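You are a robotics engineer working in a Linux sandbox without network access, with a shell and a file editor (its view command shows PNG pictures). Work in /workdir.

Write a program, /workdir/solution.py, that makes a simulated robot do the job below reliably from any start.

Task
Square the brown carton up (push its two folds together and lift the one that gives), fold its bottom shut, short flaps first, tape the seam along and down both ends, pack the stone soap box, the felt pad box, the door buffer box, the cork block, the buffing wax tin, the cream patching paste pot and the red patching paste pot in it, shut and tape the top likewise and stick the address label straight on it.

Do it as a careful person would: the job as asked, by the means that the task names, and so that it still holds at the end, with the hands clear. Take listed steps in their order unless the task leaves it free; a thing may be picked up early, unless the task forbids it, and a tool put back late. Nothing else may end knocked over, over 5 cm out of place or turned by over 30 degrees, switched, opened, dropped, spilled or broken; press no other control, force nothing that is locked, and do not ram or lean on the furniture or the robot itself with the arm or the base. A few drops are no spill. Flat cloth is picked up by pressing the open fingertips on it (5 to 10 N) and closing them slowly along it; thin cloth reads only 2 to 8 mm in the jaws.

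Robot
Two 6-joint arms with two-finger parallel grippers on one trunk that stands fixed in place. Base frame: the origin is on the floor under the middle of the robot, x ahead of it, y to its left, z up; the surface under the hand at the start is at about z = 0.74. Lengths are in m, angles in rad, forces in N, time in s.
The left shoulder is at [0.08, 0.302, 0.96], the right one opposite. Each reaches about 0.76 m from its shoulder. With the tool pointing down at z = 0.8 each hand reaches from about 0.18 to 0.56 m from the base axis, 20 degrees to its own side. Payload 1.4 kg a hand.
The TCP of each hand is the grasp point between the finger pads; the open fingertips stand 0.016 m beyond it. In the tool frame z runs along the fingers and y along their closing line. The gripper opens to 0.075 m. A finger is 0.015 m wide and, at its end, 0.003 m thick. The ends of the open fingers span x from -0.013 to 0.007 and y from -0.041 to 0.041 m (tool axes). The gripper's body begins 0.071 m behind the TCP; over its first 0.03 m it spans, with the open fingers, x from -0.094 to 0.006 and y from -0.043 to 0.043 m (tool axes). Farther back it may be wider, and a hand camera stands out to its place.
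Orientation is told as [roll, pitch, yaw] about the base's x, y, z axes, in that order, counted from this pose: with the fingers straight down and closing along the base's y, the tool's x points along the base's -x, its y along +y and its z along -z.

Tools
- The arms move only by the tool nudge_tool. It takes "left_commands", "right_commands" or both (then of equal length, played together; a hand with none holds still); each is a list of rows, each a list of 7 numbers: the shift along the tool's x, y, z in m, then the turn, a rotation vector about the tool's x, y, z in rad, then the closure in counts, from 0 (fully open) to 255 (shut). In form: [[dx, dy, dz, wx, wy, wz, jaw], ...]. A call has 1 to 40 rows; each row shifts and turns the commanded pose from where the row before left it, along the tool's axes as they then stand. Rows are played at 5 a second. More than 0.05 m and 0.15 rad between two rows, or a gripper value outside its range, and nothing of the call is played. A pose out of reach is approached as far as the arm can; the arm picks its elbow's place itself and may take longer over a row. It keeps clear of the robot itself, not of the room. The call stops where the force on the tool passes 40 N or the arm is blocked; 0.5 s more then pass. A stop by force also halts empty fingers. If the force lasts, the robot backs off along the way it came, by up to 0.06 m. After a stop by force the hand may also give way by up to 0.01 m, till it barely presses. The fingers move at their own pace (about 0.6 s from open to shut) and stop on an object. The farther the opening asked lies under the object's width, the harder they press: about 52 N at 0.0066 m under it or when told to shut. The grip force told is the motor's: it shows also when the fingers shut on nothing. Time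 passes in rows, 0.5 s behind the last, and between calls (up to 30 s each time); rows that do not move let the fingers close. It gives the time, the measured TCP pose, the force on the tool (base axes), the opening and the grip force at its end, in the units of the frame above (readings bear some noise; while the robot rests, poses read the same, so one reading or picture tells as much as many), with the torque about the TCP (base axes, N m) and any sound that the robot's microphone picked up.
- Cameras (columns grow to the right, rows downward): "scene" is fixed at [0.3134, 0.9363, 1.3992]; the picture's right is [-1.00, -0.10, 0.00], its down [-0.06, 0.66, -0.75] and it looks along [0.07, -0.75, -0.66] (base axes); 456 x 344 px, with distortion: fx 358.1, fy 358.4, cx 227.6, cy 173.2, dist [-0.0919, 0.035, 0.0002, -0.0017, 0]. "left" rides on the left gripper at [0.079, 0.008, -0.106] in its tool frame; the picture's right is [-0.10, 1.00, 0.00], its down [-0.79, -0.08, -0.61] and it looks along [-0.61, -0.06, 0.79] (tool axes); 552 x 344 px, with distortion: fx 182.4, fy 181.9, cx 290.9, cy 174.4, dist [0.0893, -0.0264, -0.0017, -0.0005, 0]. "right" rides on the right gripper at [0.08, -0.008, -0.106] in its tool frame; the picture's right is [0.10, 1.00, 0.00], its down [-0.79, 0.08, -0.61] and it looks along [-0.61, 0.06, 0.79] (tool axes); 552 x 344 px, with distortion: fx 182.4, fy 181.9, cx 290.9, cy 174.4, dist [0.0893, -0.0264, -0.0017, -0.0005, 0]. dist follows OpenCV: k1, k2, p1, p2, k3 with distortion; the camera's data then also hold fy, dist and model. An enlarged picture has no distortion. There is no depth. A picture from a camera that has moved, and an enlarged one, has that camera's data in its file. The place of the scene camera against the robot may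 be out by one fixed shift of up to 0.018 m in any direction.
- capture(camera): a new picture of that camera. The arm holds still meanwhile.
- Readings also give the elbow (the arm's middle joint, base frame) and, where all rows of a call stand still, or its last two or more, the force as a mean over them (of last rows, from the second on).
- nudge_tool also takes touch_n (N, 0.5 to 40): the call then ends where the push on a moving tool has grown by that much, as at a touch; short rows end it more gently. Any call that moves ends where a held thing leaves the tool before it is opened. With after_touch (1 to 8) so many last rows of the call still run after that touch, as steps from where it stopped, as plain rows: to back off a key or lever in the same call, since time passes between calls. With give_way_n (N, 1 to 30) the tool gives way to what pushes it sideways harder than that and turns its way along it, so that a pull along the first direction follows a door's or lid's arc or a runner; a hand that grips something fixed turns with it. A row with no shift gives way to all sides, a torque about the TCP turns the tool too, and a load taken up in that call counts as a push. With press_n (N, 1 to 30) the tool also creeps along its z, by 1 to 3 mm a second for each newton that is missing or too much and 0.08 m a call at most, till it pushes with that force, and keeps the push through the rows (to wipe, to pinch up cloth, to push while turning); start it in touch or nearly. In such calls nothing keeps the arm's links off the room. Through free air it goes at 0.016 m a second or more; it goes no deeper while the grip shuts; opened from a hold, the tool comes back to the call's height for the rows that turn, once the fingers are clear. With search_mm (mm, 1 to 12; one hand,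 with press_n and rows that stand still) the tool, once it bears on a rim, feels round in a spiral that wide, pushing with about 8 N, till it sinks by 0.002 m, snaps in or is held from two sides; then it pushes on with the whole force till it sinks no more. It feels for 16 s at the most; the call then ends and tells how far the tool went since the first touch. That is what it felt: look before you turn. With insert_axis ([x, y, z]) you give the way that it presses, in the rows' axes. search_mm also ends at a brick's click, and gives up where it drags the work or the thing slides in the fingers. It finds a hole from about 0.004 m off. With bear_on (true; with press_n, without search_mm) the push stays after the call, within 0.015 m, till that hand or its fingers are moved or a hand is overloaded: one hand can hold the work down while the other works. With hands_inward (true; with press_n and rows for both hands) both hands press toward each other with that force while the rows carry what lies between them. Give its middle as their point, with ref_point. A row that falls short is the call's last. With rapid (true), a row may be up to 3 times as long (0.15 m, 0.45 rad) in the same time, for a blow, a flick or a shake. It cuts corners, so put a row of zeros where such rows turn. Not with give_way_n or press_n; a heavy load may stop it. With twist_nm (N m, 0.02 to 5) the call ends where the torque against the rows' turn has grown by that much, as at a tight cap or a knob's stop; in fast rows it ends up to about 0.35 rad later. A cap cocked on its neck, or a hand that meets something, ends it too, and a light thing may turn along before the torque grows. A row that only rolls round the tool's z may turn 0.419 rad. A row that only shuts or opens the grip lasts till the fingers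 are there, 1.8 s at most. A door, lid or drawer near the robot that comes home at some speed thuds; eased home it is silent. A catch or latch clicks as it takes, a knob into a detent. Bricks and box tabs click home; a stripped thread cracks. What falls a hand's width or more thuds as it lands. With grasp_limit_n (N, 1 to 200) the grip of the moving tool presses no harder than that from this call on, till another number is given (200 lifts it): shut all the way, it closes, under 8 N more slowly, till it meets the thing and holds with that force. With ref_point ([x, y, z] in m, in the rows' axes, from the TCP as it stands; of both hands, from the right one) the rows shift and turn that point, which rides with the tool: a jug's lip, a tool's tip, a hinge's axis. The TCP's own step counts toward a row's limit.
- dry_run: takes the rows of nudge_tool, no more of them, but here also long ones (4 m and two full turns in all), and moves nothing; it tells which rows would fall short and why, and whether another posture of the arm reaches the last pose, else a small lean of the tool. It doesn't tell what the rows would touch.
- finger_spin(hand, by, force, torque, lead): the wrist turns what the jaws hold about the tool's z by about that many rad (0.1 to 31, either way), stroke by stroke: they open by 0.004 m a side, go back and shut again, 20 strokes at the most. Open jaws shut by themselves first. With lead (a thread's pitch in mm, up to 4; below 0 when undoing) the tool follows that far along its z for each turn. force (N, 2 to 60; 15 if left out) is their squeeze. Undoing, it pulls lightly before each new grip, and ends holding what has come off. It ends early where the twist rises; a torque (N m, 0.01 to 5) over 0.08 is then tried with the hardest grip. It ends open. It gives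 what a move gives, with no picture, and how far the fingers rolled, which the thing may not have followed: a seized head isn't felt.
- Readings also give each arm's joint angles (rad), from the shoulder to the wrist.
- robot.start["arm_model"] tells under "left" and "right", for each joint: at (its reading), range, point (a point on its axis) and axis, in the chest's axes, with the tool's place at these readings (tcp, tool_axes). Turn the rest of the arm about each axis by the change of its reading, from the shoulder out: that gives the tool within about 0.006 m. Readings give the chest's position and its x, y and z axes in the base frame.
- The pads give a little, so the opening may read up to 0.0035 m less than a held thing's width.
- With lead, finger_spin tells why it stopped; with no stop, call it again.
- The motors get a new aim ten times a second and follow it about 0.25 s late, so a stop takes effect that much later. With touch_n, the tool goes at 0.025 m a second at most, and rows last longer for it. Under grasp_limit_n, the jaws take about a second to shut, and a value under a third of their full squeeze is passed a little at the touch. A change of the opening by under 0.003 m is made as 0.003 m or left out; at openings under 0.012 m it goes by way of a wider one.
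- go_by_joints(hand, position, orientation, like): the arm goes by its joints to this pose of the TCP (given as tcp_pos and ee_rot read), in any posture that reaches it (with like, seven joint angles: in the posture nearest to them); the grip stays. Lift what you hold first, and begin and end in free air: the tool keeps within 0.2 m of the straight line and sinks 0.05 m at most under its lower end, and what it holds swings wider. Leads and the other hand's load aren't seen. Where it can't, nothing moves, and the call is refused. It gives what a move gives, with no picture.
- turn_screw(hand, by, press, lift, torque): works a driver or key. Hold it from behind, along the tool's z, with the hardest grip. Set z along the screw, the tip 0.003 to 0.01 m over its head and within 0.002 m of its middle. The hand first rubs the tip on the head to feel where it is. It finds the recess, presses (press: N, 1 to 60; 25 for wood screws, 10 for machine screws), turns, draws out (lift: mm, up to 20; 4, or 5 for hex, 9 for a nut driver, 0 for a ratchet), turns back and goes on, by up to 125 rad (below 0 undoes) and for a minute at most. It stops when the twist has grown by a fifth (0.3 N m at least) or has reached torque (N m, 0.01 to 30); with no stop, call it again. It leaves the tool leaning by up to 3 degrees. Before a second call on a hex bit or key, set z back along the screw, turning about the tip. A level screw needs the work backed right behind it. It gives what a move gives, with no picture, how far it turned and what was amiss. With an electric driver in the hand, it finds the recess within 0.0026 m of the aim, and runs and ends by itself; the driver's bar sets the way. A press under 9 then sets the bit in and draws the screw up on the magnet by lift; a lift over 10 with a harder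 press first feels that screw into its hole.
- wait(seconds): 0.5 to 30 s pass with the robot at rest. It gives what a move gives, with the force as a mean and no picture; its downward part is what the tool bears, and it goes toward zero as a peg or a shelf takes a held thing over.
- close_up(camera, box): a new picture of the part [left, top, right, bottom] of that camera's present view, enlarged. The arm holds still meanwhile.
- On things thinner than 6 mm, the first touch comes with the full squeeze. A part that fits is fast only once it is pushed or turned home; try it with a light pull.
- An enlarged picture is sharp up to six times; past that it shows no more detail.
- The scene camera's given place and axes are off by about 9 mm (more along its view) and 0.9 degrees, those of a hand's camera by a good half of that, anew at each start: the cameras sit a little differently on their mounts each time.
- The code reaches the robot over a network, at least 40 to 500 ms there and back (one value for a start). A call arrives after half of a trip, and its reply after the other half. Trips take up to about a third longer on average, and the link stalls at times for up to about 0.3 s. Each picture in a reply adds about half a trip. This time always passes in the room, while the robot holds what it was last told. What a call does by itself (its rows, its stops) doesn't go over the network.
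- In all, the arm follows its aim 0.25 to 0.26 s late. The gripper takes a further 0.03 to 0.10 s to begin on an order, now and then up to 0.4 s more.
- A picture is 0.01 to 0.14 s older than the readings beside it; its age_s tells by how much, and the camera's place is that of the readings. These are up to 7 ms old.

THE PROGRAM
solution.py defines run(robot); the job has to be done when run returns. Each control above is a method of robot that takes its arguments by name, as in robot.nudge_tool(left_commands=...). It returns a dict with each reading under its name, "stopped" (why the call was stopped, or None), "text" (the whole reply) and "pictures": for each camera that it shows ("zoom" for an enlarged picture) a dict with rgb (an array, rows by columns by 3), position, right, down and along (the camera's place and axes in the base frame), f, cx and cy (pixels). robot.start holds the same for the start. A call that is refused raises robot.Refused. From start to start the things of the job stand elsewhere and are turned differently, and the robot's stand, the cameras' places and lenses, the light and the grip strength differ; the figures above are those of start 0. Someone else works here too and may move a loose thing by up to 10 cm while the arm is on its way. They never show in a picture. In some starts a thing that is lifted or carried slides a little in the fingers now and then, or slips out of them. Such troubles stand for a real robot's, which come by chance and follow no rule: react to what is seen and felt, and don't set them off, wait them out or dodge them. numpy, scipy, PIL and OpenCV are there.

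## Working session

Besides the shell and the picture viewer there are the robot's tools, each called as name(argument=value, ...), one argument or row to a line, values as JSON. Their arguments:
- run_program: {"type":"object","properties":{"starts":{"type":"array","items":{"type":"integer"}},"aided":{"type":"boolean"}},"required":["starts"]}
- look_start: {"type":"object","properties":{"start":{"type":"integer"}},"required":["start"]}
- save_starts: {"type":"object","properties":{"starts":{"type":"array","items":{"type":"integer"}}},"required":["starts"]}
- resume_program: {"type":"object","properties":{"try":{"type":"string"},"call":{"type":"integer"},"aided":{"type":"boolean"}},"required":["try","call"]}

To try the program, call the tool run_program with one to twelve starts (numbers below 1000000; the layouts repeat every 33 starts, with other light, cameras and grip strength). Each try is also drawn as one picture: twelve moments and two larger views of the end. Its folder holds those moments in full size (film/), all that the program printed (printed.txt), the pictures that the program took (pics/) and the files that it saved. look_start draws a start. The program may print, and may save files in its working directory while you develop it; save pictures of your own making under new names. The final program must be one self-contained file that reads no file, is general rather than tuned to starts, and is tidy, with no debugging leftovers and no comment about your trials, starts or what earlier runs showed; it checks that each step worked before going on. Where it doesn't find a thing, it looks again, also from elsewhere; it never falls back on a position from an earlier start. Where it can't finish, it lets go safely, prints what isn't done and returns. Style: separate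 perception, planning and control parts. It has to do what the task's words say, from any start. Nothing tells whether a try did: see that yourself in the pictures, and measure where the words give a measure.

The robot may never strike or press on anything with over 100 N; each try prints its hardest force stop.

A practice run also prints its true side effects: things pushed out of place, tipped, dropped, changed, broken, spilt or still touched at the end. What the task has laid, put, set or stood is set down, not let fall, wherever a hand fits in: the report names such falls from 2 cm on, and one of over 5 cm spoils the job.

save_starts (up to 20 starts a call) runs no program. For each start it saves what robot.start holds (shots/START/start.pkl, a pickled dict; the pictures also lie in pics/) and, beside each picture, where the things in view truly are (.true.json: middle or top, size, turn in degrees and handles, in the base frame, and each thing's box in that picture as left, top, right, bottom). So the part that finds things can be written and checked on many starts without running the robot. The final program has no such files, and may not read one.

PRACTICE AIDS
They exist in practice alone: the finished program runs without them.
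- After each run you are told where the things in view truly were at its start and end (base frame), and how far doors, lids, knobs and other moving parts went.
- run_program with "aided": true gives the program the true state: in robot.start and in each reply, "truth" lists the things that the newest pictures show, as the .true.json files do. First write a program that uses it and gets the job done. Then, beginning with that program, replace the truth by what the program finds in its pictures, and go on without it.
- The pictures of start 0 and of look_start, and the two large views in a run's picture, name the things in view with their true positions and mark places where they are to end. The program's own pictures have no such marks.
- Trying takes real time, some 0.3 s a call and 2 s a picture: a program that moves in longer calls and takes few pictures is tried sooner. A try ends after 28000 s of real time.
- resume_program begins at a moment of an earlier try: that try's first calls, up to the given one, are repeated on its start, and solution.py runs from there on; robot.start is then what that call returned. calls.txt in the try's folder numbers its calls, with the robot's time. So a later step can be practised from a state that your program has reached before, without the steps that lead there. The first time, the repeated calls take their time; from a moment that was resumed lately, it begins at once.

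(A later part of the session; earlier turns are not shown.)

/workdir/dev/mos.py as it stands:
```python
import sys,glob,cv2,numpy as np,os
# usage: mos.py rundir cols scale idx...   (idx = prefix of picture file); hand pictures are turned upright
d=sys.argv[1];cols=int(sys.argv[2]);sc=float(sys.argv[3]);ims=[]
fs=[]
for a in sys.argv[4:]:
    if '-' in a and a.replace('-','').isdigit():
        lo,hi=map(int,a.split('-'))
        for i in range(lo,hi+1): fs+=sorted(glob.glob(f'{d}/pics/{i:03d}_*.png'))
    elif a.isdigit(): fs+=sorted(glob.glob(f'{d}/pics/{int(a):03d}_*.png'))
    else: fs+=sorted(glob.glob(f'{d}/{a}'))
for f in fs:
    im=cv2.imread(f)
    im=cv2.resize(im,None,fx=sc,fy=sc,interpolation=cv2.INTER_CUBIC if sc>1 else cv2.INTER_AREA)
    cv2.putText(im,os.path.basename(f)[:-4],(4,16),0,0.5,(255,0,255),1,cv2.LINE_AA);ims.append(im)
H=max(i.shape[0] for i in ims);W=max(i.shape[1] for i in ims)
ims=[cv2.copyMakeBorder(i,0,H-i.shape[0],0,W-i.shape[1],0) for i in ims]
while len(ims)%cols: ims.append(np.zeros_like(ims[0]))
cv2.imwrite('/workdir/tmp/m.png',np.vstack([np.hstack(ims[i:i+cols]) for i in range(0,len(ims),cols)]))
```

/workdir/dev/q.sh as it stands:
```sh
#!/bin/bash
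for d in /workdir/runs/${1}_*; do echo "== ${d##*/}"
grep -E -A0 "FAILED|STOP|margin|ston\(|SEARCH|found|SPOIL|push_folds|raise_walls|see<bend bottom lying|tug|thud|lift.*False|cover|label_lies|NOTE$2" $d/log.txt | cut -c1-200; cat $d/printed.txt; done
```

run_program(
  starts=[79,80,81,83],
  aided=true,
)

```text
start 79: the program ran to its end; ended at 371 s after 155 calls; force stops 0; side effects: none; picture: runs/111_start79/film.png
truly, at the start (base frame, m): brown carton middle [0.379, 0.023, 0.742], turned -77.0 degrees; stone soap box middle [0.4, 0.335, 0.754], turned 87.0 degrees; brown carton inside top [0.336, 0.013, 0.818], turned -77.0 degrees; felt pad box middle [0.522, 0.237, 0.756], turned -8.0 degrees; door buffer box middle [0.687, 0.338, 0.752], turned 34.0 degrees; cork block middle [0.588, 0.138, 0.753], turned -144.0 degrees; buffing wax tin middle [0.298, 0.325, 0.755], turned -119.0 degrees; patching paste pot middle [0.542, 0.393, 0.76], turned 79.0 degrees; patching paste pot middle [0.386, 0.423, 0.76], turned -157.0 degrees; address label middle [0.383, -0.507, 0.815], turned -63.0 degrees; brown carton front bottom flap middle [0.292, 0.003, 0.742], turned to 0.0 degrees (shut 90.0, open 0.0); brown carton left bottom flap middle [0.288, 0.038, 0.748], turned to 0.0 degrees (shut 90.0, open 0.0); brown carton back bottom flap middle [0.326, -0.143, 0.751], turned to 0.0 degrees (shut 90.0, open 0.0); brown carton left wall middle [0.371, 0.057, 0.748], turned to 2.0 degrees (shut 90.0, open 0.0); brown carton back wall middle [0.413, -0.123, 0.751], turned to 178.0 degrees (shut 90.0, open 0.0); brown carton front top flap middle [0.466, 0.043, 0.742], turned to 0.0 degrees (shut 90.0, open 0.0)
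truly, at the end (base frame, m): brown carton middle [0.403, -0.057, 0.866], turned 22.0 degrees; stone soap box middle [0.4, 0.335, 0.754], turned 87.0 degrees; brown carton inside top [0.375, 0.014, 0.911], turned 22.0 degrees; felt pad box middle [0.469, 0.412, 0.756], turned -20.0 degrees; door buffer box middle [0.687, 0.338, 0.752], turned 34.0 degrees; cork block middle [0.406, 0.491, 0.753], turned -130.0 degrees; buffing wax tin middle [0.298, 0.325, 0.755], turned -119.0 degrees; patching paste pot middle [0.542, 0.393, 0.76], turned 79.0 degrees; patching paste pot middle [0.386, 0.423, 0.76], turned -157.0 degrees; address label middle [0.383, -0.507, 0.815], turned -63.0 degrees; red tape gun middle [0.332, -0.374, 0.769], turned 33.0 degrees; brown carton front bottom flap middle [0.403, -0.056, 0.955], turned to 1.2 degrees (shut 90.0, open 0.0); brown carton left bottom flap middle [0.34, -0.032, 0.951], turned to 0.3 degrees (shut 90.0, open 0.0); brown carton back bottom flap middle [0.484, 0.071, 0.955], turned to 1.0 degrees (shut 90.0, open 0.0); label feeder middle [0.407, -0.495, 0.777], turned -63.0 degrees; brown carton left wall middle [0.339, -0.032, 0.866], turned to 35.3 degrees (shut 90.0, open 0.0)
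truly, parts that move: brown carton front bottom flap turns from 90 (shut) to 0 (open) degrees: 0 at the start, -1.8 to 1.2 on the way, 1.2 at the end; brown carton left bottom flap turns from 90 (shut) to 0 (open) degrees: 0 at the start, 0 to 4.8 on the way, 0.3 at the end; brown carton back bottom flap turns from 90 (shut) to 0 (open) degrees: 0 at the start, -1.2 to 1 on the way, 1 at the end; brown carton left wall turns from 90 (shut) to 0 (open) degrees: 2 at the start, 2 to 135 on the way, 35.3 at the end; brown carton back wall turns from 90 (shut) to 0 (open) degrees: 178 at the start, 45 to 178 on the way, 144.7 at the end; brown carton front top flap turns from 90 (shut) to 0 (open) degrees: 0 at the start, 0 to 0 on the way, 0 at the end; brown carton back top flap turns from 90 (shut) to 0 (open) degrees: 0 at the start, 0 to 0.1 on the way, 0.1 at the end; brown carton left top flap turns from 90 (shut) to 0 (open) degrees: 0 at the start, 0 to 0 on the way, -0 at the end

start 80: the program ran to its end; ended at 1168 s after 503 calls; force stops 0; side effects: none; picture: runs/111_start80/film.png
truly, at the start (base frame, m): brown carton middle [0.416, 0.008, 0.742], turned -86.0 degrees; stone soap box middle [0.458, 0.207, 0.754], turned -143.0 degrees; brown carton inside top [0.371, 0.005, 0.818], turned -86.0 degrees; felt pad box middle [0.376, 0.342, 0.756], turned 88.0 degrees; door buffer box middle [0.389, 0.46, 0.752], turned 7.0 degrees; cork block middle [0.643, 0.377, 0.753], turned 131.0 degrees; buffing wax tin middle [0.332, 0.223, 0.755], turned -14.0 degrees; patching paste pot middle [0.568, 0.281, 0.76], turned 72.0 degrees; patching paste pot middle [0.689, 0.23, 0.76], turned 105.0 degrees; address label middle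 [0.51, -0.506, 0.815], turned -109.0 degrees; brown carton front bottom flap middle [0.327, 0.001, 0.742], turned to 0.0 degrees (shut 90.0, open 0.0); brown carton left bottom flap middle [0.328, 0.037, 0.748], turned to 0.0 degrees (shut 90.0, open 0.0); brown carton back bottom flap middle [0.338, -0.148, 0.751], turned to 0.0 degrees (shut 90.0, open 0.0); brown carton left wall middle [0.413, 0.043, 0.748], turned to 2.0 degrees (shut 90.0, open 0.0); brown carton back wall middle [0.426, -0.142, 0.751], turned to 178.0 degrees (shut 90.0, open 0.0); brown carton left top flap middle [0.498, 0.049, 0.748], turned to 0.0 degrees (shut 90.0, open 0.0)
truly, at the end (base frame, m): brown carton middle [0.52, 0.068, 0.792], turned -91.0 degrees; stone soap box middle [0.408, 0.004, 0.761], turned 82.0 degrees; brown carton inside top [0.443, 0.07, 0.748], turned -91.0 degrees; felt pad box middle [0.402, 0.082, 0.762], turned -93.0 degrees; door buffer box middle [0.477, 0.138, 0.76], turned -95.0 degrees; cork block middle [0.484, 0.004, 0.76], turned 11.0 degrees; buffing wax tin middle [0.481, 0.069, 0.758], turned -84.0 degrees; patching paste pot middle [0.403, 0.073, 0.797], turned -19.0 degrees; patching paste pot middle [0.481, 0.072, 0.793], turned 31.0 degrees; address label middle [0.404, 0.071, 0.845], turned 2.0 degrees; brown carton left top flap middle [0.446, 0.14, 0.838], turned to 91.4 degrees (shut 90.0, open 0.0); brown carton left wall middle [0.445, 0.178, 0.792], turned to 87.4 degrees (shut 90.0, open 0.0); red tape gun middle [0.452, -0.323, 0.769], turned 6.0 degrees; brown carton back top flap middle [0.404, 0.064, 0.843], turned to 90.2 degrees (shut 90.0, open 0.0); brown carton front top flap middle [0.481, 0.069, 0.843], turned to 90.2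 degrees (shut 90.0, open 0.0); brown carton left bottom flap middle [0.446, 0.14, 0.745], turned to 89.7 degrees (shut 90.0, open 0.0)
truly, parts that move: brown carton front bottom flap turns from 90 (shut) to 0 (open) degrees: 0 at the start, 0 to 90.5 on the way, 90 at the end; brown carton left bottom flap turns from 90 (shut) to 0 (open) degrees: 0 at the start, 0 to 155 on the way, 89.7 at the end; brown carton back bottom flap turns from 90 (shut) to 0 (open) degrees: 0 at the start, 0 to 90.4 on the way, 90 at the end; brown carton left wall turns from 90 (shut) to 0 (open) degrees: 2 at the start, 2 to 135 on the way, 87.4 at the end; brown carton back wall turns from 90 (shut) to 0 (open) degrees: 178 at the start, 45 to 178 on the way, 92.6 at the end; brown carton left top flap turns from 90 (shut) to 0 (open) degrees: 0 at the start, -88.7 to 150.8 on the way, 91.4 at the end; brown carton back top flap turns from 90 (shut) to 0 (open) degrees: 0 at the start, 0 to 90.3 on the way, 90.2 at the end; brown carton right bottom flap turns from 90 (shut) to 0 (open) degrees: -0 at the start, -0 to 153.1 on the way, 89.7 at the end

start 81: the program ran to its end; ended at 1197 s after 502 calls; force stops 0; side effects: none; picture: runs/111_start81/film.png
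truly, at the start (base frame, m): brown carton middle [0.471, 0.033, 0.742], turned -67.0 degrees; stone soap box middle [0.48, 0.288, 0.754], turned 6.0 degrees; brown carton inside top [0.43, 0.016, 0.818], turned -67.0 degrees; felt pad box middle [0.577, 0.37, 0.756], turned -134.0 degrees; door buffer box middle [0.661, 0.269, 0.752], turned -103.0 degrees; cork block middle [0.632, 0.138, 0.753], turned 106.0 degrees; buffing wax tin middle [0.326, 0.229, 0.755], turned -162.0 degrees; patching paste pot middle [0.582, 0.222, 0.76], turned 12.0 degrees; patching paste pot middle [0.418, 0.201, 0.76], turned 74.0 degrees; address label middle [0.518, -0.518, 0.815], turned -94.0 degrees; brown carton left bottom flap middle [0.379, 0.033, 0.748], turned to 0.0 degrees (shut 90.0, open 0.0); brown carton front bottom flap middle [0.389, -0.001, 0.742], turned to 0.0 degrees (shut 90.0, open 0.0); brown carton back bottom flap middle [0.447, -0.139, 0.751], turned to 0.0 degrees (shut 90.0, open 0.0); brown carton left wall middle [0.457, 0.066, 0.748], turned to 2.0 degrees (shut 90.0, open 0.0); brown carton back wall middle [0.529, -0.105, 0.751], turned to 178.0 degrees (shut 90.0, open 0.0); brown carton left top flap middle [0.535, 0.099, 0.748], turned to 0.0 degrees (shut 90.0, open 0.0)
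truly, at the end (base frame, m): brown carton middle [0.504, 0.071, 0.792], turned -89.0 degrees; stone soap box middle [0.391, 0.001, 0.761], turned -94.0 degrees; brown carton inside top [0.427, 0.07, 0.748], turned -89.0 degrees; felt pad box middle [0.386, 0.072, 0.761], turned 90.0 degrees; door buffer box middle [0.458, 0.139, 0.76], turned 89.0 degrees; cork block middle [0.467, 0.0, 0.76], turned 10.0 degrees; buffing wax tin middle [0.463, 0.07, 0.758], turned 125.0 degrees; patching paste pot middle [0.385, 0.07, 0.797], turned -75.0 degrees; patching paste pot middle [0.464, 0.072, 0.793], turned 6.0 degrees; address label middle [0.393, 0.071, 0.845], turned 2.0 degrees; red tape gun middle [0.505, -0.372, 0.769], turned 6.0 degrees; brown carton back top flap middle [0.388, 0.062, 0.843], turned to 90.1 degrees (shut 90.0, open 0.0); brown carton front top flap middle [0.465, 0.071, 0.843], turned to 90.2 degrees (shut 90.0, open 0.0); brown carton left bottom flap middle [0.427, 0.14, 0.745], turned to 89.7 degrees (shut 90.0, open 0.0); brown carton back wall middle [0.35, 0.062, 0.792], turned to 92.6 degrees (shut 90.0, open 0.0); label feeder middle [0.544, -0.52, 0.777], turned -94.0 degrees
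truly, parts that move: brown carton left bottom flap turns from 90 (shut) to 0 (open) degrees: 0 at the start, 0 to 152.8 on the way, 89.7 at the end; brown carton front bottom flap turns from 90 (shut) to 0 (open) degrees: 0 at the start, 0 to 90.4 on the way, 90 at the end; brown carton back bottom flap turns from 90 (shut) to 0 (open) degrees: 0 at the start, 0 to 90.4 on the way, 90 at the end; brown carton left wall turns from 90 (shut) to 0 (open) degrees: 2 at the start, 2 to 135 on the way, 87.4 at the end; brown carton back wall turns from 90 (shut) to 0 (open) degrees: 178 at the start, 45 to 178 on the way, 92.6 at the end; brown carton left top flap turns from 90 (shut) to 0 (open) degrees: 0 at the start, -88.9 to 150.8 on the way, 91.5 at the end; brown carton right bottom flap turns from 90 (shut) to 0 (open) degrees: -0 at the start, -0 to 152.6 on the way, 89.7 at the end; brown carton front top flap turns from 90 (shut) to 0 (open) degrees: 0 at the start, 0 to 90.4 on the way, 90.2 at the end

start 83: the program ran to its end; ended at 1060 s after 512 calls; force stops 0; side effects: none; picture: runs/111_start83/film.png
truly, at the start (base frame, m): brown carton middle [0.427, 0.029, 0.742], turned -80.0 degrees; stone soap box middle [0.631, 0.442, 0.754], turned -2.0 degrees; brown carton inside top [0.383, 0.021, 0.818], turned -80.0 degrees; felt pad box middle [0.422, 0.213, 0.756], turned -161.0 degrees; door buffer box middle [0.434, 0.411, 0.752], turned 170.0 degrees; cork block middle [0.376, 0.324, 0.753], turned 8.0 degrees; buffing wax tin middle [0.537, 0.215, 0.755], turned -62.0 degrees; patching paste pot middle [0.646, 0.364, 0.76], turned 171.0 degrees; patching paste pot middle [0.608, 0.025, 0.76], turned 65.0 degrees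; address label middle [0.498, -0.498, 0.815], turned -105.0 degrees; brown carton front bottom flap middle [0.339, 0.013, 0.742], turned to 0.0 degrees (shut 90.0, open 0.0); brown carton back bottom flap middle [0.365, -0.134, 0.751], turned to 0.0 degrees (shut 90.0, open 0.0); brown carton left bottom flap middle [0.337, 0.049, 0.748], turned to 0.0 degrees (shut 90.0, open 0.0); brown carton back wall middle [0.453, -0.119, 0.751], turned to 178.0 degrees (shut 90.0, open 0.0); brown carton left wall middle [0.421, 0.063, 0.748], turned to 2.0 degrees (shut 90.0, open 0.0); brown carton left top flap middle [0.505, 0.078, 0.748], turned to 0.0 degrees (shut 90.0, open 0.0)
truly, at the end (base frame, m): brown carton middle [0.508, 0.097, 0.792], turned -79.0 degrees; stone soap box middle [0.414, 0.009, 0.761], turned -83.0 degrees; brown carton inside top [0.433, 0.083, 0.748], turned -79.0 degrees; felt pad box middle [0.392, 0.086, 0.762], turned 99.0 degrees; door buffer box middle [0.455, 0.156, 0.76], turned 98.0 degrees; cork block middle [0.489, 0.02, 0.76], turned 21.0 degrees; buffing wax tin middle [0.473, 0.089, 0.758], turned -129.0 degrees; patching paste pot middle [0.397, 0.067, 0.796], turned 78.0 degrees; patching paste pot middle [0.471, 0.085, 0.793], turned 9.0 degrees; address label middle [0.398, 0.077, 0.845], turned 10.0 degrees; brown carton left top flap middle [0.421, 0.152, 0.838], turned to 91.4 degrees (shut 90.0, open 0.0); brown carton left wall middle [0.412, 0.189, 0.792], turned to 87.4 degrees (shut 90.0, open 0.0); red tape gun middle [0.468, -0.323, 0.769], turned 6.0 degrees; brown carton back top flap middle [0.396, 0.069, 0.843], turned to 90.2 degrees (shut 90.0, open 0.0); brown carton front top flap middle [0.471, 0.09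, 0.843], turned to 90.2 degrees (shut 90.0, open 0.0); brown carton left bottom flap middle [0.421, 0.152, 0.745], turned to 89.7 degrees (shut 90.0, open 0.0)
truly, parts that move: brown carton front bottom flap turns from 90 (shut) to 0 (open) degrees: 0 at the start, 0 to 90.4 on the way, 90 at the end; brown carton back bottom flap turns from 90 (shut) to 0 (open) degrees: 0 at the start, 0 to 90.4 on the way, 90 at the end; brown carton left bottom flap turns from 90 (shut) to 0 (open) degrees: 0 at the start, 0 to 154.3 on the way, 89.7 at the end; brown carton back wall turns from 90 (shut) to 0 (open) degrees: 178 at the start, 45 to 178 on the way, 92.6 at the end; brown carton left wall turns from 90 (shut) to 0 (open) degrees: 2 at the start, 2 to 135 on the way, 87.4 at the end; brown carton left top flap turns from 90 (shut) to 0 (open) degrees: 0 at the start, -87.2 to 150.7 on the way, 91.4 at the end; brown carton back top flap turns from 90 (shut) to 0 (open) degrees: 0 at the start, 0 to 90.4 on the way, 90.2 at the end; brown carton right bottom flap turns from 90 (shut) to 0 (open) degrees: -0 at the start, -0 to 154.5 on the way, 89.7 at the end
```

```bash
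cd /workdir; dev/q.sh 111 '|snap'
```

```text
== 111_start79
#99 push_folds 0.0 True z-1.5 [ 1 -5  0] s356 [ 9  7 12] s324 W=51.1 |[452, 53, 742] y-89 t0
#107 t=223 see<raise_walls bottom lying (448,46,0.6) s2 0.81/e0.62/v0.93 err(-3,3,0.6) |[451, 43, 742] y-89 t0
--
FAILED 4 fold_shut Trouble("the carton can't be made out")  0.25/e0.23/v0.85 0.39/e0.31/v0.84 0.29/e0.24/v0.94 0.39/e0.34/v0.90 0.24/e0.22/v0.91 0.54/e0.45/v0.85
== 111_start80
#115 push_folds 0.0 True z-0.7 [0 0 0] s351 [ 5  9 11] s321 W=50.8 |[452, 53, 742] y-90 t0
SPOIL raise 50
#119 t=227 see<raise_walls bottom lying (443,-15,-1.4) s-78 0.49/e0.28/v0.92 0.98/e0.49/v0.82 err(76,3,0.4) W=11.1 |[448, 61, 742] y-91 t0
#132 t=288 see<bend bottom lying (439,44,-1.9) s2 0.82/e0.60/v0.91 err(1,2,0.8) |[442, 45, 742] y-91 t0
--
    #208 heard snap
--
#219 cover [0.0, 1.0, 1.0, 1.0]
--
ston(-62,-37,7 y-7 t0) felt(20,-43,6 y-3 t5) door(74,32,8 y-4 t0) cork(-62,39,7 y11 t0) buff(4,36,4 y6 t0) patc(12,-42,37 y71 t5) patc(8,36,34 y-59 t0)
--
    #439 heard rip, snap, rip
    #441 heard snap
--
#453 cover [1.0, 1.0, 1.0, 1.0]
--
#477 label_lies 0.32/v1.00 d52,1
--
#500 label_lies 1.23/v1.00 d8,3
== 111_start81
#133 push_folds 0.0 True z-2.0 [ 3 -4  1] s354 [ 4  9 14] s321 W=51.7 |[470, 60, 743] y-84 t1
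#141 t=306 see<raise_walls bottom lying (467,56,6.0) s2 0.75/e0.59/v0.92 err(-4,2,-0.0) |[470, 53, 742] y-84 t0
--
    #218 heard snap
--
#229 cover [0.0, 1.0, 1.0, 1.0]
--
#341 SEARCH cream patching paste pot
#344  found True (473,502,0.0)
--
ston(-66,-39,7 y-7 t0) felt(9,-42,6 y-2 t4) door(70,32,8 y-3 t0) cork(-69,38,7 y8 t0) buff(1,35,4 y33 t0) patc(8,-42,38 y12 t4) patc(3,36,34 y-86 t0)
--
    #444 heard snap
--
#454 cover [1.0, 1.0, 1.0, 1.0]
--
#479 label_lies 0.34/v1.00 d49,-0
--
#499 label_lies 1.20/v1.00 d5,0
== 111_start83
#92 SEARCH red patching paste pot
#95  found True (627,75,0.0)
--
#122 push_folds -0.0013 False z-0.8 [-2 31 13] s307 W=2.0 |[457, 36, 742] y-89 t0
--
#137 push_folds -0.0013 True z-0.7 [ 4 -3  3] s356 [10 14 17] s322 W=53.6 |[462, 56, 742] y-88 t0
#145 t=261 see<raise_walls bottom lying (457,58,1.1) s2 0.81/e0.65/v0.92 err(-3,4,1.1) |[461, 55, 742] y-88 t0
--
    #220 heard snap
--
#232 cover [0.0, 1.0, 1.0, 1.0]
--
ston(-66,-33,7 y-4 t0) felt(16,-40,6 y-1 t5) door(70,36,8 y-3 t0) cork(-70,43,7 y10 t0) buff(0,41,4 y-50 t0) patc(-3,-38,37 y-22 t5) patc(-4,39,34 y88 t0)
--
    #434 heard snap, rip
    #442 heard rip, snap, rip
    #444 heard snap
--
#455 cover [1.0, 1.0, 1.0, 1.0]
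--
#488 label_lies 0.32/v1.00 d59,-0
--
#509 label_lies 1.14/v1.00 d5,-1
```

```bash
cd /workdir; ls runs | tail -8; cat runs/111_start79/log.txt | head -120; ls runs/111_start79 runs/111_start79/v | head -80
```

```text
107_start74
108_start76
109_start76
110_start76
111_start79
111_start80
111_start81
111_start83
fix [-0.0053  0.0004 -1.7838] res [1. 1. 1. 1. 2. 1.]
label(359,-521,24.3) gun(472,-322,5.1) stone(405,323,84.8) cream(548,376,0.0) red p(394,412,0.0) felt (523,221,-10.6) buffi(302,318,0.0) door (692,315,31.6) cork (586,120,-58.9) flat(388,-63,11.0) bench (235,-58,-2.1)
CKPT 00 call 49 t 63.3
#51 still gun 1.20/v0.82 (470,-326,4.2) d4,-1 z0
#55 lift gun True w22
#61 still gun 1.10/v0.83 (341,-362,30.0) d7,0 z0
#64 still felt pad  1.16/v0.98 (524,224,-9.8) d3,1 z0
#67 lift felt pad  True w43 turn0 p16 r0 a0 s0
#75 still cork bloc 1.11/v0.88 (588,121,-50.2) d2,9 z0
#80 lift cork bloc True w44 turn0 p20 r0 a0 s0
CKPT 01 call 84 t 159.9
#87 still flat 1.04/v0.72 (387,-65,10.8) d2,-0 z0
#92 still flat 1.09/v0.82 (447,-25,0.8) d17,1 z0
#99 push_folds 0.0 True z-1.5 [ 1 -5  0] s356 [ 9  7 12] s324 W=51.1 |[452, 53, 742] y-89 t0
#107 t=223 see<raise_walls bottom lying (448,46,0.6) s2 0.81/e0.62/v0.93 err(-3,3,0.6) |[451, 43, 742] y-89 t0
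CKPT 02 call 107 t 222.7
#117 t=247 see<turn bottom lying (344,-34,20.6)  0.29/e0.24/v0.84 0.41/e0.25/v0.92 0.28/e0.22/v0.83 0.74/e0.56/v0.81 err(-5,5,0.6) |[351, -37, 742] y-69 t0
#126 t=295 see<turn bottom  (424,2,17.7) s-18 0.78/e0.58/v0.85 0.32/e0.24/v0.73 err(20,6,0.5) W=72.6 |[351, -1, 866] y-72 t90
CKPT 03 call 126 t 295.3
FAILED 4 fold_shut Trouble("the carton can't be made out")  0.25/e0.23/v0.85 0.39/e0.31/v0.84 0.29/e0.24/v0.94 0.39/e0.34/v0.90 0.24/e0.22/v0.91 0.54/e0.45/v0.85
#152 back_off
runs/111_start79:
calls.txt
ck_00.pkl
ck_01.pkl
ck_02.pkl
ck_03.pkl
film
film.png
log.txt
pics
printed.txt
solution.py
v

runs/111_start79/v:
051_r_still_th.pkl
051_r_still_th.png
061_r_still_th.pkl
061_r_still_th.png
064_l_still_th.pkl
064_l_still_th.png
075_l_still_th.pkl
075_l_still_th.png
086_l_still_th.pkl
086_l_still_th.png
087_r_still_th.pkl
087_r_still_th.png
091_l_still_th.pkl
091_l_still_th.png
092_r_still_th.pkl
092_r_still_th.png
106_lz_see_cart.pkl
106_lz_see_cart.png
107_rz_see_cart.pkl
107_rz_see_cart.png
116_lz_see_cart.pkl
116_lz_see_cart.png
117_rz_see_cart.pkl
117_rz_see_cart.png
125_lz_see_cart.pkl
125_lz_see_cart.png
126_rz_see_cart.pkl
126_rz_see_cart.png
144_lz_see_cart.pkl
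144_lz_see_cart.png
145_rz_see_cart.pkl
145_rz_see_cart.png
147_lz_see_cart.pkl
147_lz_see_cart.png
148_rz_see_cart.pkl
148_rz_see_cart.png
150_lz_see_cart.pkl
150_lz_see_cart.png
151_rz_see_cart.pkl
151_rz_see_cart.png
152_s_run.pkl
152_s_run.png
fit_107_1.pk
fit_117_1.pk
fit_117_2.pk
fit_117_3.pk
fit_117_4.pk
fit_126_1.pk
fit_126_2.pk
fit_145_1.pk
fit_145_2.pk
fit_148_3.pk
fit_148_4.pk
fit_151_5.pk
fit_151_6.pk
```

```bash
cd /workdir; wc -l src/*; cat src/70_flow.py
```

```text
    18 src/00_head.py
   205 src/10_geometry.py
   171 src/15_things.py
   285 src/20_control.py
   198 src/30_calibration.py
   452 src/40_eyes.py
   482 src/50_planning.py
   353 src/60_job.py
   419 src/70_flow.py
  2583 total


def until(done, move, tries, complaint):
    """Repeat a move, which looks at what it has done, until that is as it should be."""
    for _ in range(tries):
        if done():
            return
        move()
    if not done():
        raise Trouble(complaint)


class Job:
    """The steps of the job. Each does what is left of it, looks at the result, and tries again where that falls short."""

    def __init__(self, robot):
        self.rig = Rig(robot)
        self.hands = Hands(self.rig)
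        self.places = {}                                  # of the goods on the bench, the flat carton, the gun and the label
        self.eyes = self.bench = self.board = self.stations = self.carton = self.gun_home = self.gun_spot = None

    def note(self, thing, place):
        """Remember where a thing is; with None, that it isn't on the bench."""
        self.places.pop(thing, None)
        self.hands.blocks.pop(thing, None)
        if place:
            self.places[thing], self.hands.blocks[thing] = place, block_of(thing, place)

    def blocks_but(self, *things):
        return [block for thing, block in self.hands.blocks.items() if thing not in things]

    def loose_goods(self):
        return [good for good in GOODS if good in self.places]

    # Mishaps ----------------------------------------------------------------------------------------------------------

    def carry_out(self, step):
        """Do a step, and go on with it after a halt."""
        stop = None
        for _ in range(5):
            try:
                if stop:
                    self.recover(stop)
                return step()
            except Stopped as halt:
                stop = halt
        raise stop

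    def attempt(self, move, *arguments):
        """Make a move whose result is looked at anyway, recovering if it is halted."""
        try:
            return move(*arguments)
        except Stopped as stop:
            return self.recover(stop)

    def recover(self, stop):
        """Back off, put what the hands hold back where it came from, and find what they have dropped."""
        lost = isinstance(stop, Dropped) and self.hands.emptied(stop.hand)
        if lost:
            self.note(lost.thing, Place(self.rig.tip(stop.hand), 0))
        self.hands.back_off()
        self.put_back()
        if lost:
            self.find(lost.thing)

    def put_back(self):
        for hand, hold in list(self.hands.held.items()):
            self.set_down(hand, hold.place, hold.pose)

    def set_down(self, hand, place, pose):
        thing = self.hands.held[hand].thing
        try:
            self.hands.set_down(hand, pose)
        finally:
            if hand not in self.hands.held:
                self.note(thing, place)

    def let_go(self):
        """Put down what a hand still holds, and take both hands clear."""
        for move in (self.hands.back_off, self.put_back, lambda: self.hands.go(**ASIDE)):
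            try:
                move()
            except (Trouble, self.rig.robot.Refused) as trouble:
                print(f'While letting go: {trouble}.')

    # Looking ----------------------------------------------------------------------------------------------------------

    def survey(self):
        """Calibrate the arms on a look round, and find the things in its pictures."""
        rig = self.rig
        calibration = Calibration(rig.arms)
        for poses in [[(pose[:3], facing(0, *pose[3:])) for pose in pair] for pair in SURVEY] + [REST.values()]:
            self.hands.go(OPEN, **dict(zip(HANDS, poses)))
            for hand in HANDS:
                calibration.add(rig.look(hand))
                if sum(mark[0] == hand for mark in calibration.marks) < 4:
                    calibration.add_fingers(rig.look(hand, FINGER_BOX))
        if calibration.solve() > 0.0015:
            raise Trouble("the hand cameras' pictures of the bench don't agree")
        for hand in HANDS:
            rig.arms[hand].goal = rig.pose(hand)
        self.eyes = Eyes(rig, calibration.views)
        self.take_stock([self.eyes.sight_of(view) for view in calibration.views])

    def take_stock(self, sights):
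        self.bench, self.board = find_bench(sights), find_board(sights)
        if self.board:
            self.hands.blocks['board'] = self.board
        self.stations = Stations(self.bench, self.board.front if self.board else np.inf)
        for thing, place in find_things(FIGURES, sights, self.room_for(*FIGURES), 0.72).items():
            self.note(thing, place)
        for thing in FIGURES:
            if thing not in self.places:
                self.find(thing)

    def room_for(self, *things):
        """A test of points: on the bench, not behind the leaflet, and not where another thing is."""
        others = [place.centre for thing, place in self.places.items() if thing not in things]

        def allowed(points):
            tests = [self.bench.inside(points) > -0.005, *(np.linalg.norm(points - other, axis=-1) > 0.03 for other in others)]
            return np.all(tests + ([self.board.behind.level_distances(points) > 0] if self.board else []), 0)

        return allowed

    def search(self, thing):
        """Look for a thing where it last was, from several sides, and then all over the bench. Returns whether it is found."""
        hand, other = HANDS[::-1] if thing in ('gun', 'label') else HANDS
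        poses = view_poses(hand, self.places[thing].centre, 0.38, 25) if thing in self.places else []
        poses += [view_poses(hand, np.array([x, y * SIDE[hand], BENCH]), 0.38, 25)[0] for x, y in SEARCH_POINTS]
        self.hands.go(**{other: ASIDE[other]})
        sights = []
        for pose, enough in zip(poses, [0.85] * 2 + [0.72] * (len(poses) - 3) + [0.6]):
            self.attempt(lambda: self.hands.go(0, **{hand: pose}))
            sights.append(self.eyes.look(hand))
            place = find_things([thing], sights, self.room_for(thing), enough).get(thing)
            if place:
                self.note(thing, None if thing in GOODS and self.carton and self.carton.encloses(place) else place)
                return True
        return False

    def find(self, thing):
        if not self.search(thing):
            raise Trouble(f"the {thing} can't be found")

    def still_there(self, thing, *hands, reach=0.02):
        """Look at a thing from where these hands are. Returns how it fits if it is as it was, and else finds it anew."""
        figure, old = FIGURES[thing], self.places[thing]
        found = (fit_near if thing in GOODS else fit)(figure.shape, [self.eyes.look(hand) for hand in hands], old, reach,
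                                                      min(figure.swing, 15))
        if not found.beats(0.66):
            return self.find(thing)
        self.note(thing, found.place)
        return found if found.place.near(old, 0.02, 10) else None

    def see_carton(self, *expected, **flaps):
        """Find the carton in the best fitting of the expected states; flaps gives ranges for angles that aren't known."""
        self.note('flat', None)
        blocks = {('carton', i): carton.block() for i, carton in enumerate(expected)}
        self.hands.blocks.pop('carton', None)
        self.hands.blocks.update(blocks)
        middle = expected[0].place.at(z=(BENCH + expected[0].block().top) / 2)
        for poses, radius in zip(LOOKOUTS, (0.22, 0.33, 0.33)):
            self.attempt(lambda: self.hands.go(0, **poses))
            sights = [self.eyes.look(hand, middle, radius) for hand in HANDS]
            for reach, swing in ((0.035, 14), (0.13, 45)):
                carton, found = max((fit_carton(carton, sights, reach, swing, flaps) for carton in expected),
                                    key=lambda pair: pair[1].score)
                if found.edges > 0.45:
                    for name in blocks:
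                        del self.hands.blocks[name]
                    self.carton, self.hands.blocks['carton'] = carton, carton.block()
                    return sights
        raise Trouble("the carton can't be made out")

    # The goods and the gun --------------------------------------------------------------------------------------------

    def move_good(self, good, to_pack, keep_clear=()):
        """Pack a good, or set it down where it is handier and off these blocks.

        Returns False if there is no way to do that now; else the good's place, or its being gone, tells how it went."""
        blocks, spot = self.blocks_but(good), None
        grasp = find_grasp(good, self.places[good], blocks, to_pack)
        if not grasp and not to_pack:
            return self.pull_nearer(good)
        if not to_pack:
            spot = find_spot(grasp, self.stations.spots, blocks, list(keep_clear), True)
            spot = spot or keep_clear and find_spot(grasp, self.stations.spots, blocks, list(keep_clear), False)
        if not grasp or not (to_pack or spot):
            return False
        self.attempt(self.carry_good, grasp, spot)
        if to_pack:
            self.see_carton(self.carton)
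        return True

    def pull_nearer(self, good):
        """Slide a good that lies far off toward the robot. Returns whether that was tried."""
        place = self.places[good]
        way = norm(at_height(place.centre - shoulder_of('left'), 0)) > 0.6 and tug_way(good, place, self.blocks_but(good))
        if way:
            self.attempt(self.hands.tug, way)
            self.note(good, Place(place.centre + way[2][0] - way[1][0], place.yaw))
            self.find(good)
        return bool(way)

    def carry_good(self, grasp, spot):
        good, hands = grasp.good, self.hands
        hands.go(grasp.opening, left=hover('left', grasp.taking(self.places[good])))
        self.rig.settle('left')
        found = self.still_there(good, 'left')
        if not (found and fits(grasp.taking(found.place), grasp.opening, self.blocks_but(good), 0.003) and hands.lift_good(grasp, found)):
            return
        self.note(good, None)
        if spot:
            self.set_down('left', *spot)
            return
        hands.put_in(grasp, self.carton.place)
        if not in_slot(good, SLOTS[good].place(self.carton.place), SLOTS[good].floor, self.eyes.look('left')):
            self.search(good)

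    def take_gun(self, to_work):
        def take():
            self.hands.go(GUN_OPENING, right=shifted(handle_pose(self.places['gun'], to_work), Z * 0.09))
            if self.still_there('gun', 'right') and self.hands.lift_gun(self.places['gun'], to_work):
                self.gun_home = self.gun_home or self.places['gun']
                self.note('gun', None)

        until(lambda: 'right' in self.hands.held, take, 5, "the tape gun can't be taken up")

    def move_gun(self, place):
        def move():
            self.take_gun(False)
            self.set_down('right', place, handle_pose(place, False))
            self.still_there('gun', 'right')

        until(lambda: self.places['gun'].near(place, 0.018, 10), move, 3, "the tape gun can't be laid in its place")

    def make_room(self):
        """Lay the gun aside so that it can be taken up for work, and clear the middle of the bench of goods."""
        self.gun_spot = self.gun_spot or find_gun_spot(self.bench, self.blocks_but('gun'))
        if self.gun_spot is None:
            raise Trouble('there is no room to turn the tape gun')
        self.move_gun(self.gun_spot)
        self.hands.go(right=ASIDE['right'])
        zones = [self.stations.room] + [block_of('flat', self.places['flat'].toward(self.stations.flat, part)) for part in (0.3, 0.65)]

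        def in_the_way():
            return [good for good in GOODS
                    if min(zone.level_distances(good.outline(self.places[good], BENCH)).min() for zone in zones) < 0.003]

        until(lambda: not in_the_way(), lambda: any(self.move_good(good, False, zones) for good in in_the_way()), 14,
              "the goods can't be cleared out of the carton's way")

    # The carton -------------------------------------------------------------------------------------------------------

    def bring_flat(self):
        """Slide the flat carton to where both hands reach its folds."""
        end = self.stations.flat

        def see():
            self.hands.go(0, **REST)
            self.still_there('flat', *HANDS, reach=0.05)

        def drag():
            start = self.places['flat']
            self.hands.go(0, **{hand: within_reach(hand, shifted(drag_way(hand, start, end)[0], Z * 0.1)) for hand in HANDS})
            self.attempt(self.hands.drag_flat, start, end)
            self.note('flat', end)
            see()

        see()
        until(lambda: self.places['flat'].near(end, 0.022, 6), drag, 6, "the flat carton can't be brought within reach")
        return self.places['flat']

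    def square_up(self):
        def raise_walls():
            flat = self.bring_flat()
            at_fold = self.attempt(self.hands.push_folds, flat)
            if at_fold:
                self.attempt(self.hands.raise_walls, flat, at_fold, 45)
                self.see_carton(Carton(flat.moved(FLAT_WALL + 0.012), 'bottom', True))

        until(lambda: self.carton, raise_walls, 9, 'neither fold gives')
        self.keep_square()

    def keep_square(self):
        """Bend the lying tube's walls past square again for as long as they lean."""
        def bend():
            shear = self.carton.angles['shear']
            start = self.carton.place.moved(-FLAT_WALL - HALF_WIDTH * sind(shear))
            flat = start.moved(min(0, (self.stations.flat.centre - start.centre) @ start.left) - 0.008)
            self.attempt(self.hands.take_folds, start, flat, 90 + shear)
            self.see_carton(self.carton.changed(flat.moved(FLAT_WALL + 0.012), shear=0))

        until(lambda: self.carton.angles['shear'] > -7, bend, 4, "the carton doesn't stay square")

    def roll(self, after):
        """A quarter turn away from the robot."""
        def turn():
            if self.carton.lying:
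                self.keep_square()
            self.attempt(self.hands.clamp, roll_steps(self.carton, after.place))
            self.see_carton(after, self.carton)

        until(lambda: self.carton.lying == after.lying, turn, 4, "the carton can't be turned over")

    def stand_up(self):
        self.roll(Carton(self.stations.fold, 'bottom', False))

    def turn_over(self):
        if self.carton.end == 'bottom':
            self.roll(Carton(self.stations.lying, 'top', True))
        self.roll(Carton(self.stations.pack, 'top', False))

    def slide_to(self, place, distance=0.015, degrees=6):
        def slide():
            self.attempt(self.hands.clamp, slide_steps(self.carton, place))
            self.see_carton(self.carton.changed(place), self.carton)

        until(lambda: self.carton.place.near(place, distance, degrees), slide, 5, "the carton can't be slid into place")

    def fold(self, flaps, station, peak, seconds, rest, enough):
        """At a station, bend two flaps to a peak, from which they spring back to about rest, until both stay past enough."""
        def bend():
            self.slide_to(*station)
            self.attempt(self.hands.fold_pair, self.carton, flaps == SHORT_FLAPS, peak, seconds)
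            self.see_carton(self.carton.changed(**dict.fromkeys(flaps, rest)),
                            **dict.fromkeys(flaps, (min(rest - 25, 0), max(rest + 25, 0))))

        until(lambda: all(self.carton.angles[name] / enough > 1 for name in flaps), bend, 4, "the flaps don't stay where they are bent")

    def fold_shut(self):
        self.fold(SHORT_FLAPS, (self.stations.fold if self.carton.end == 'bottom' else self.stations.pack, 0.03, 9), 151, 20, 90, 78)
        self.fold(LONG_FLAPS, (self.stations.tape[self.carton.end],), 92, 4, 52, 35)

    def tape(self):
        def lay_tape():
            self.slide_to(self.stations.tape[self.carton.end], 0.025, 9)
            carton = self.carton
            self.hands.go(left=ASIDE['left'])
            if not self.places['gun'].near(self.gun_spot, 0.03, 15):
                self.move_gun(self.gun_spot)
            self.take_gun(True)
            self.attempt(self.hands.run_tape, carton.place, RIM[carton.end] + CARD / 2)
            self.attempt(self.put_back)
            self.see_carton(carton.changed(far=90, near=90), carton.changed(far=55, near=55))

        until(lambda: self.carton.is_shut() and self.taped(), lay_tape, 4, "the tape doesn't lie along the seam and down both ends")

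    def taped(self):
        carton = self.carton
        self.hands.go(left=REST['left'], right=end_view(carton.place))
        left, right = [self.eyes.look(hand, carton.place.at(0.05 * SIDE[hand], 0, RIM[carton.end] - 0.02), 0.16) for hand in HANDS]
        return min(max(tape_cover(carton, sight, 0) for sight in (left, right)),
                   tape_cover(carton, left, 1), tape_cover(carton, right, -1)) > 0.7

    def pack(self):
        def pack_one():
            self.slide_to(self.stations.pack, 0.03, 9)
            loose = self.loose_goods()
            ready = [good for good in loose if SLOTS[good].on not in loose]
            if any(self.move_good(good, True) or self.move_good(good, False) for good in ready):
                return
            waiting = [good for good in loose if good not in ready + shifted_aside]
            if not waiting:
                raise Trouble('some goods are out of reach: ' + ', '.join(map(str, loose)))
            shifted_aside.append(waiting[0])
            self.move_good(waiting[0], False)

        shifted_aside = []
        self.fold(SHORT_FLAPS, (self.stations.pack,), -90, 6, -50, -30)
        until(lambda: not self.loose_goods(), pack_one, 24, "the goods can't all be packed")

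    def put_gun_back(self):
        self.slide_to(label_plan(self.places['label'], self.stations.labels)[0])
        self.move_gun(self.gun_home)

    def take_label(self):
        """Peel the label off its feeder. Returns how far the fingers are skewed on it."""
        for _ in range(4):
            self.slide_to(label_plan(self.places['label'], self.stations.labels)[0])
            self.hands.go(LABEL_OPENING, right=view_poses('right', self.places['label'].at(z=FEEDER_TOP), 0.2, 30)[0])
            if not self.still_there('label', 'right'):
                continue
            label = self.places['label']
            _, tilt, skew = label_plan(label, [self.carton.place])
            self.hands.peel_label(label, peel_way(label, tilt, skew))
            if not fit(FIGURES['label'].shape, [self.eyes.look('right')], label, 0.012, 5).beats(0.8):
                return skew
            self.hands.emptied('right')
        raise Trouble("the label can't be taken")

    def stick_label(self):
        if not self.label_lies(self.see_carton(self.carton), 0.05, 40):
            skew = self.take_label()
            self.attempt(self.hands.lay_label, self.carton.place, lay_way(self.carton.place, skew))
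        self.attempt(self.hands.rub_label, self.carton.place)
        if not self.label_lies(self.see_carton(self.carton), 0.03, 8):
            raise Trouble("the label doesn't lie straight on the carton")

    def label_lies(self, sights, distance, degrees):
        place = Place(self.carton.place.at(0, LABEL_ACROSS), self.carton.place.yaw + 90)
        found = fit(label_figure(RIM['top'] + CARD).shape, sights, place, 0.05, 40)
        return found.beats(0.66) and found.place.near(place, distance, degrees)


def run(robot):
    job = Job(robot)
    steps = [('find the things', job.survey), ('make room', job.make_room), ('square the carton up', job.square_up),
             ('stand it up', job.stand_up), ('fold its bottom shut', job.fold_shut), ('tape the bottom', job.tape),
             ('turn it over', job.turn_over), ('pack it', job.pack), ('fold its top shut', job.fold_shut),
             ('tape the top', job.tape), ('put the tape gun back', job.put_gun_back), ('stick the label on', job.stick_label)]
    for i, (_, step) in enumerate(steps):
        try:
            job.carry_out(step)
        except (Trouble, robot.Refused) as trouble:
            print(f'Stopped: {trouble}. Not done: ' + ', '.join(what for what, _ in steps[i:]) + '.')
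            break
    job.let_go()
```

```bash
cd /workdir; python3 dev/mos.py runs/111_start79 2 1.0 'v/1[012]*see*.png'; sed -n 100,130p runs/111_start79/calls.txt | cut -c1-220
```

```text
100 194.7 s nudge_tool
101 197.4 s nudge_tool
102 200.4 s nudge_tool
103 216.2 s wait
104 219.9 s nudge_tool
105 222.7 s nudge_tool
106 222.9 s close_up
107 223.3 s close_up
108 227.9 s nudge_tool
109 229.3 s nudge_tool
110 230.4 s nudge_tool
111 231.6 s nudge_tool
112 233.9 s nudge_tool
113 239.1 s nudge_tool
114 244.2 s nudge_tool
115 247.3 s nudge_tool
116 247.6 s close_up
117 247.9 s close_up
118 275.7 s nudge_tool
119 277.1 s nudge_tool
120 278.3 s nudge_tool
121 280.6 s nudge_tool
122 286.4 s nudge_tool
123 292.0 s nudge_tool
124 295.3 s nudge_tool
125 295.5 s close_up
126 296.0 s close_up
127 302.1 s nudge_tool
128 303.5 s nudge_tool
129 304.6 s nudge_tool
130 306.1 s nudge_tool
```

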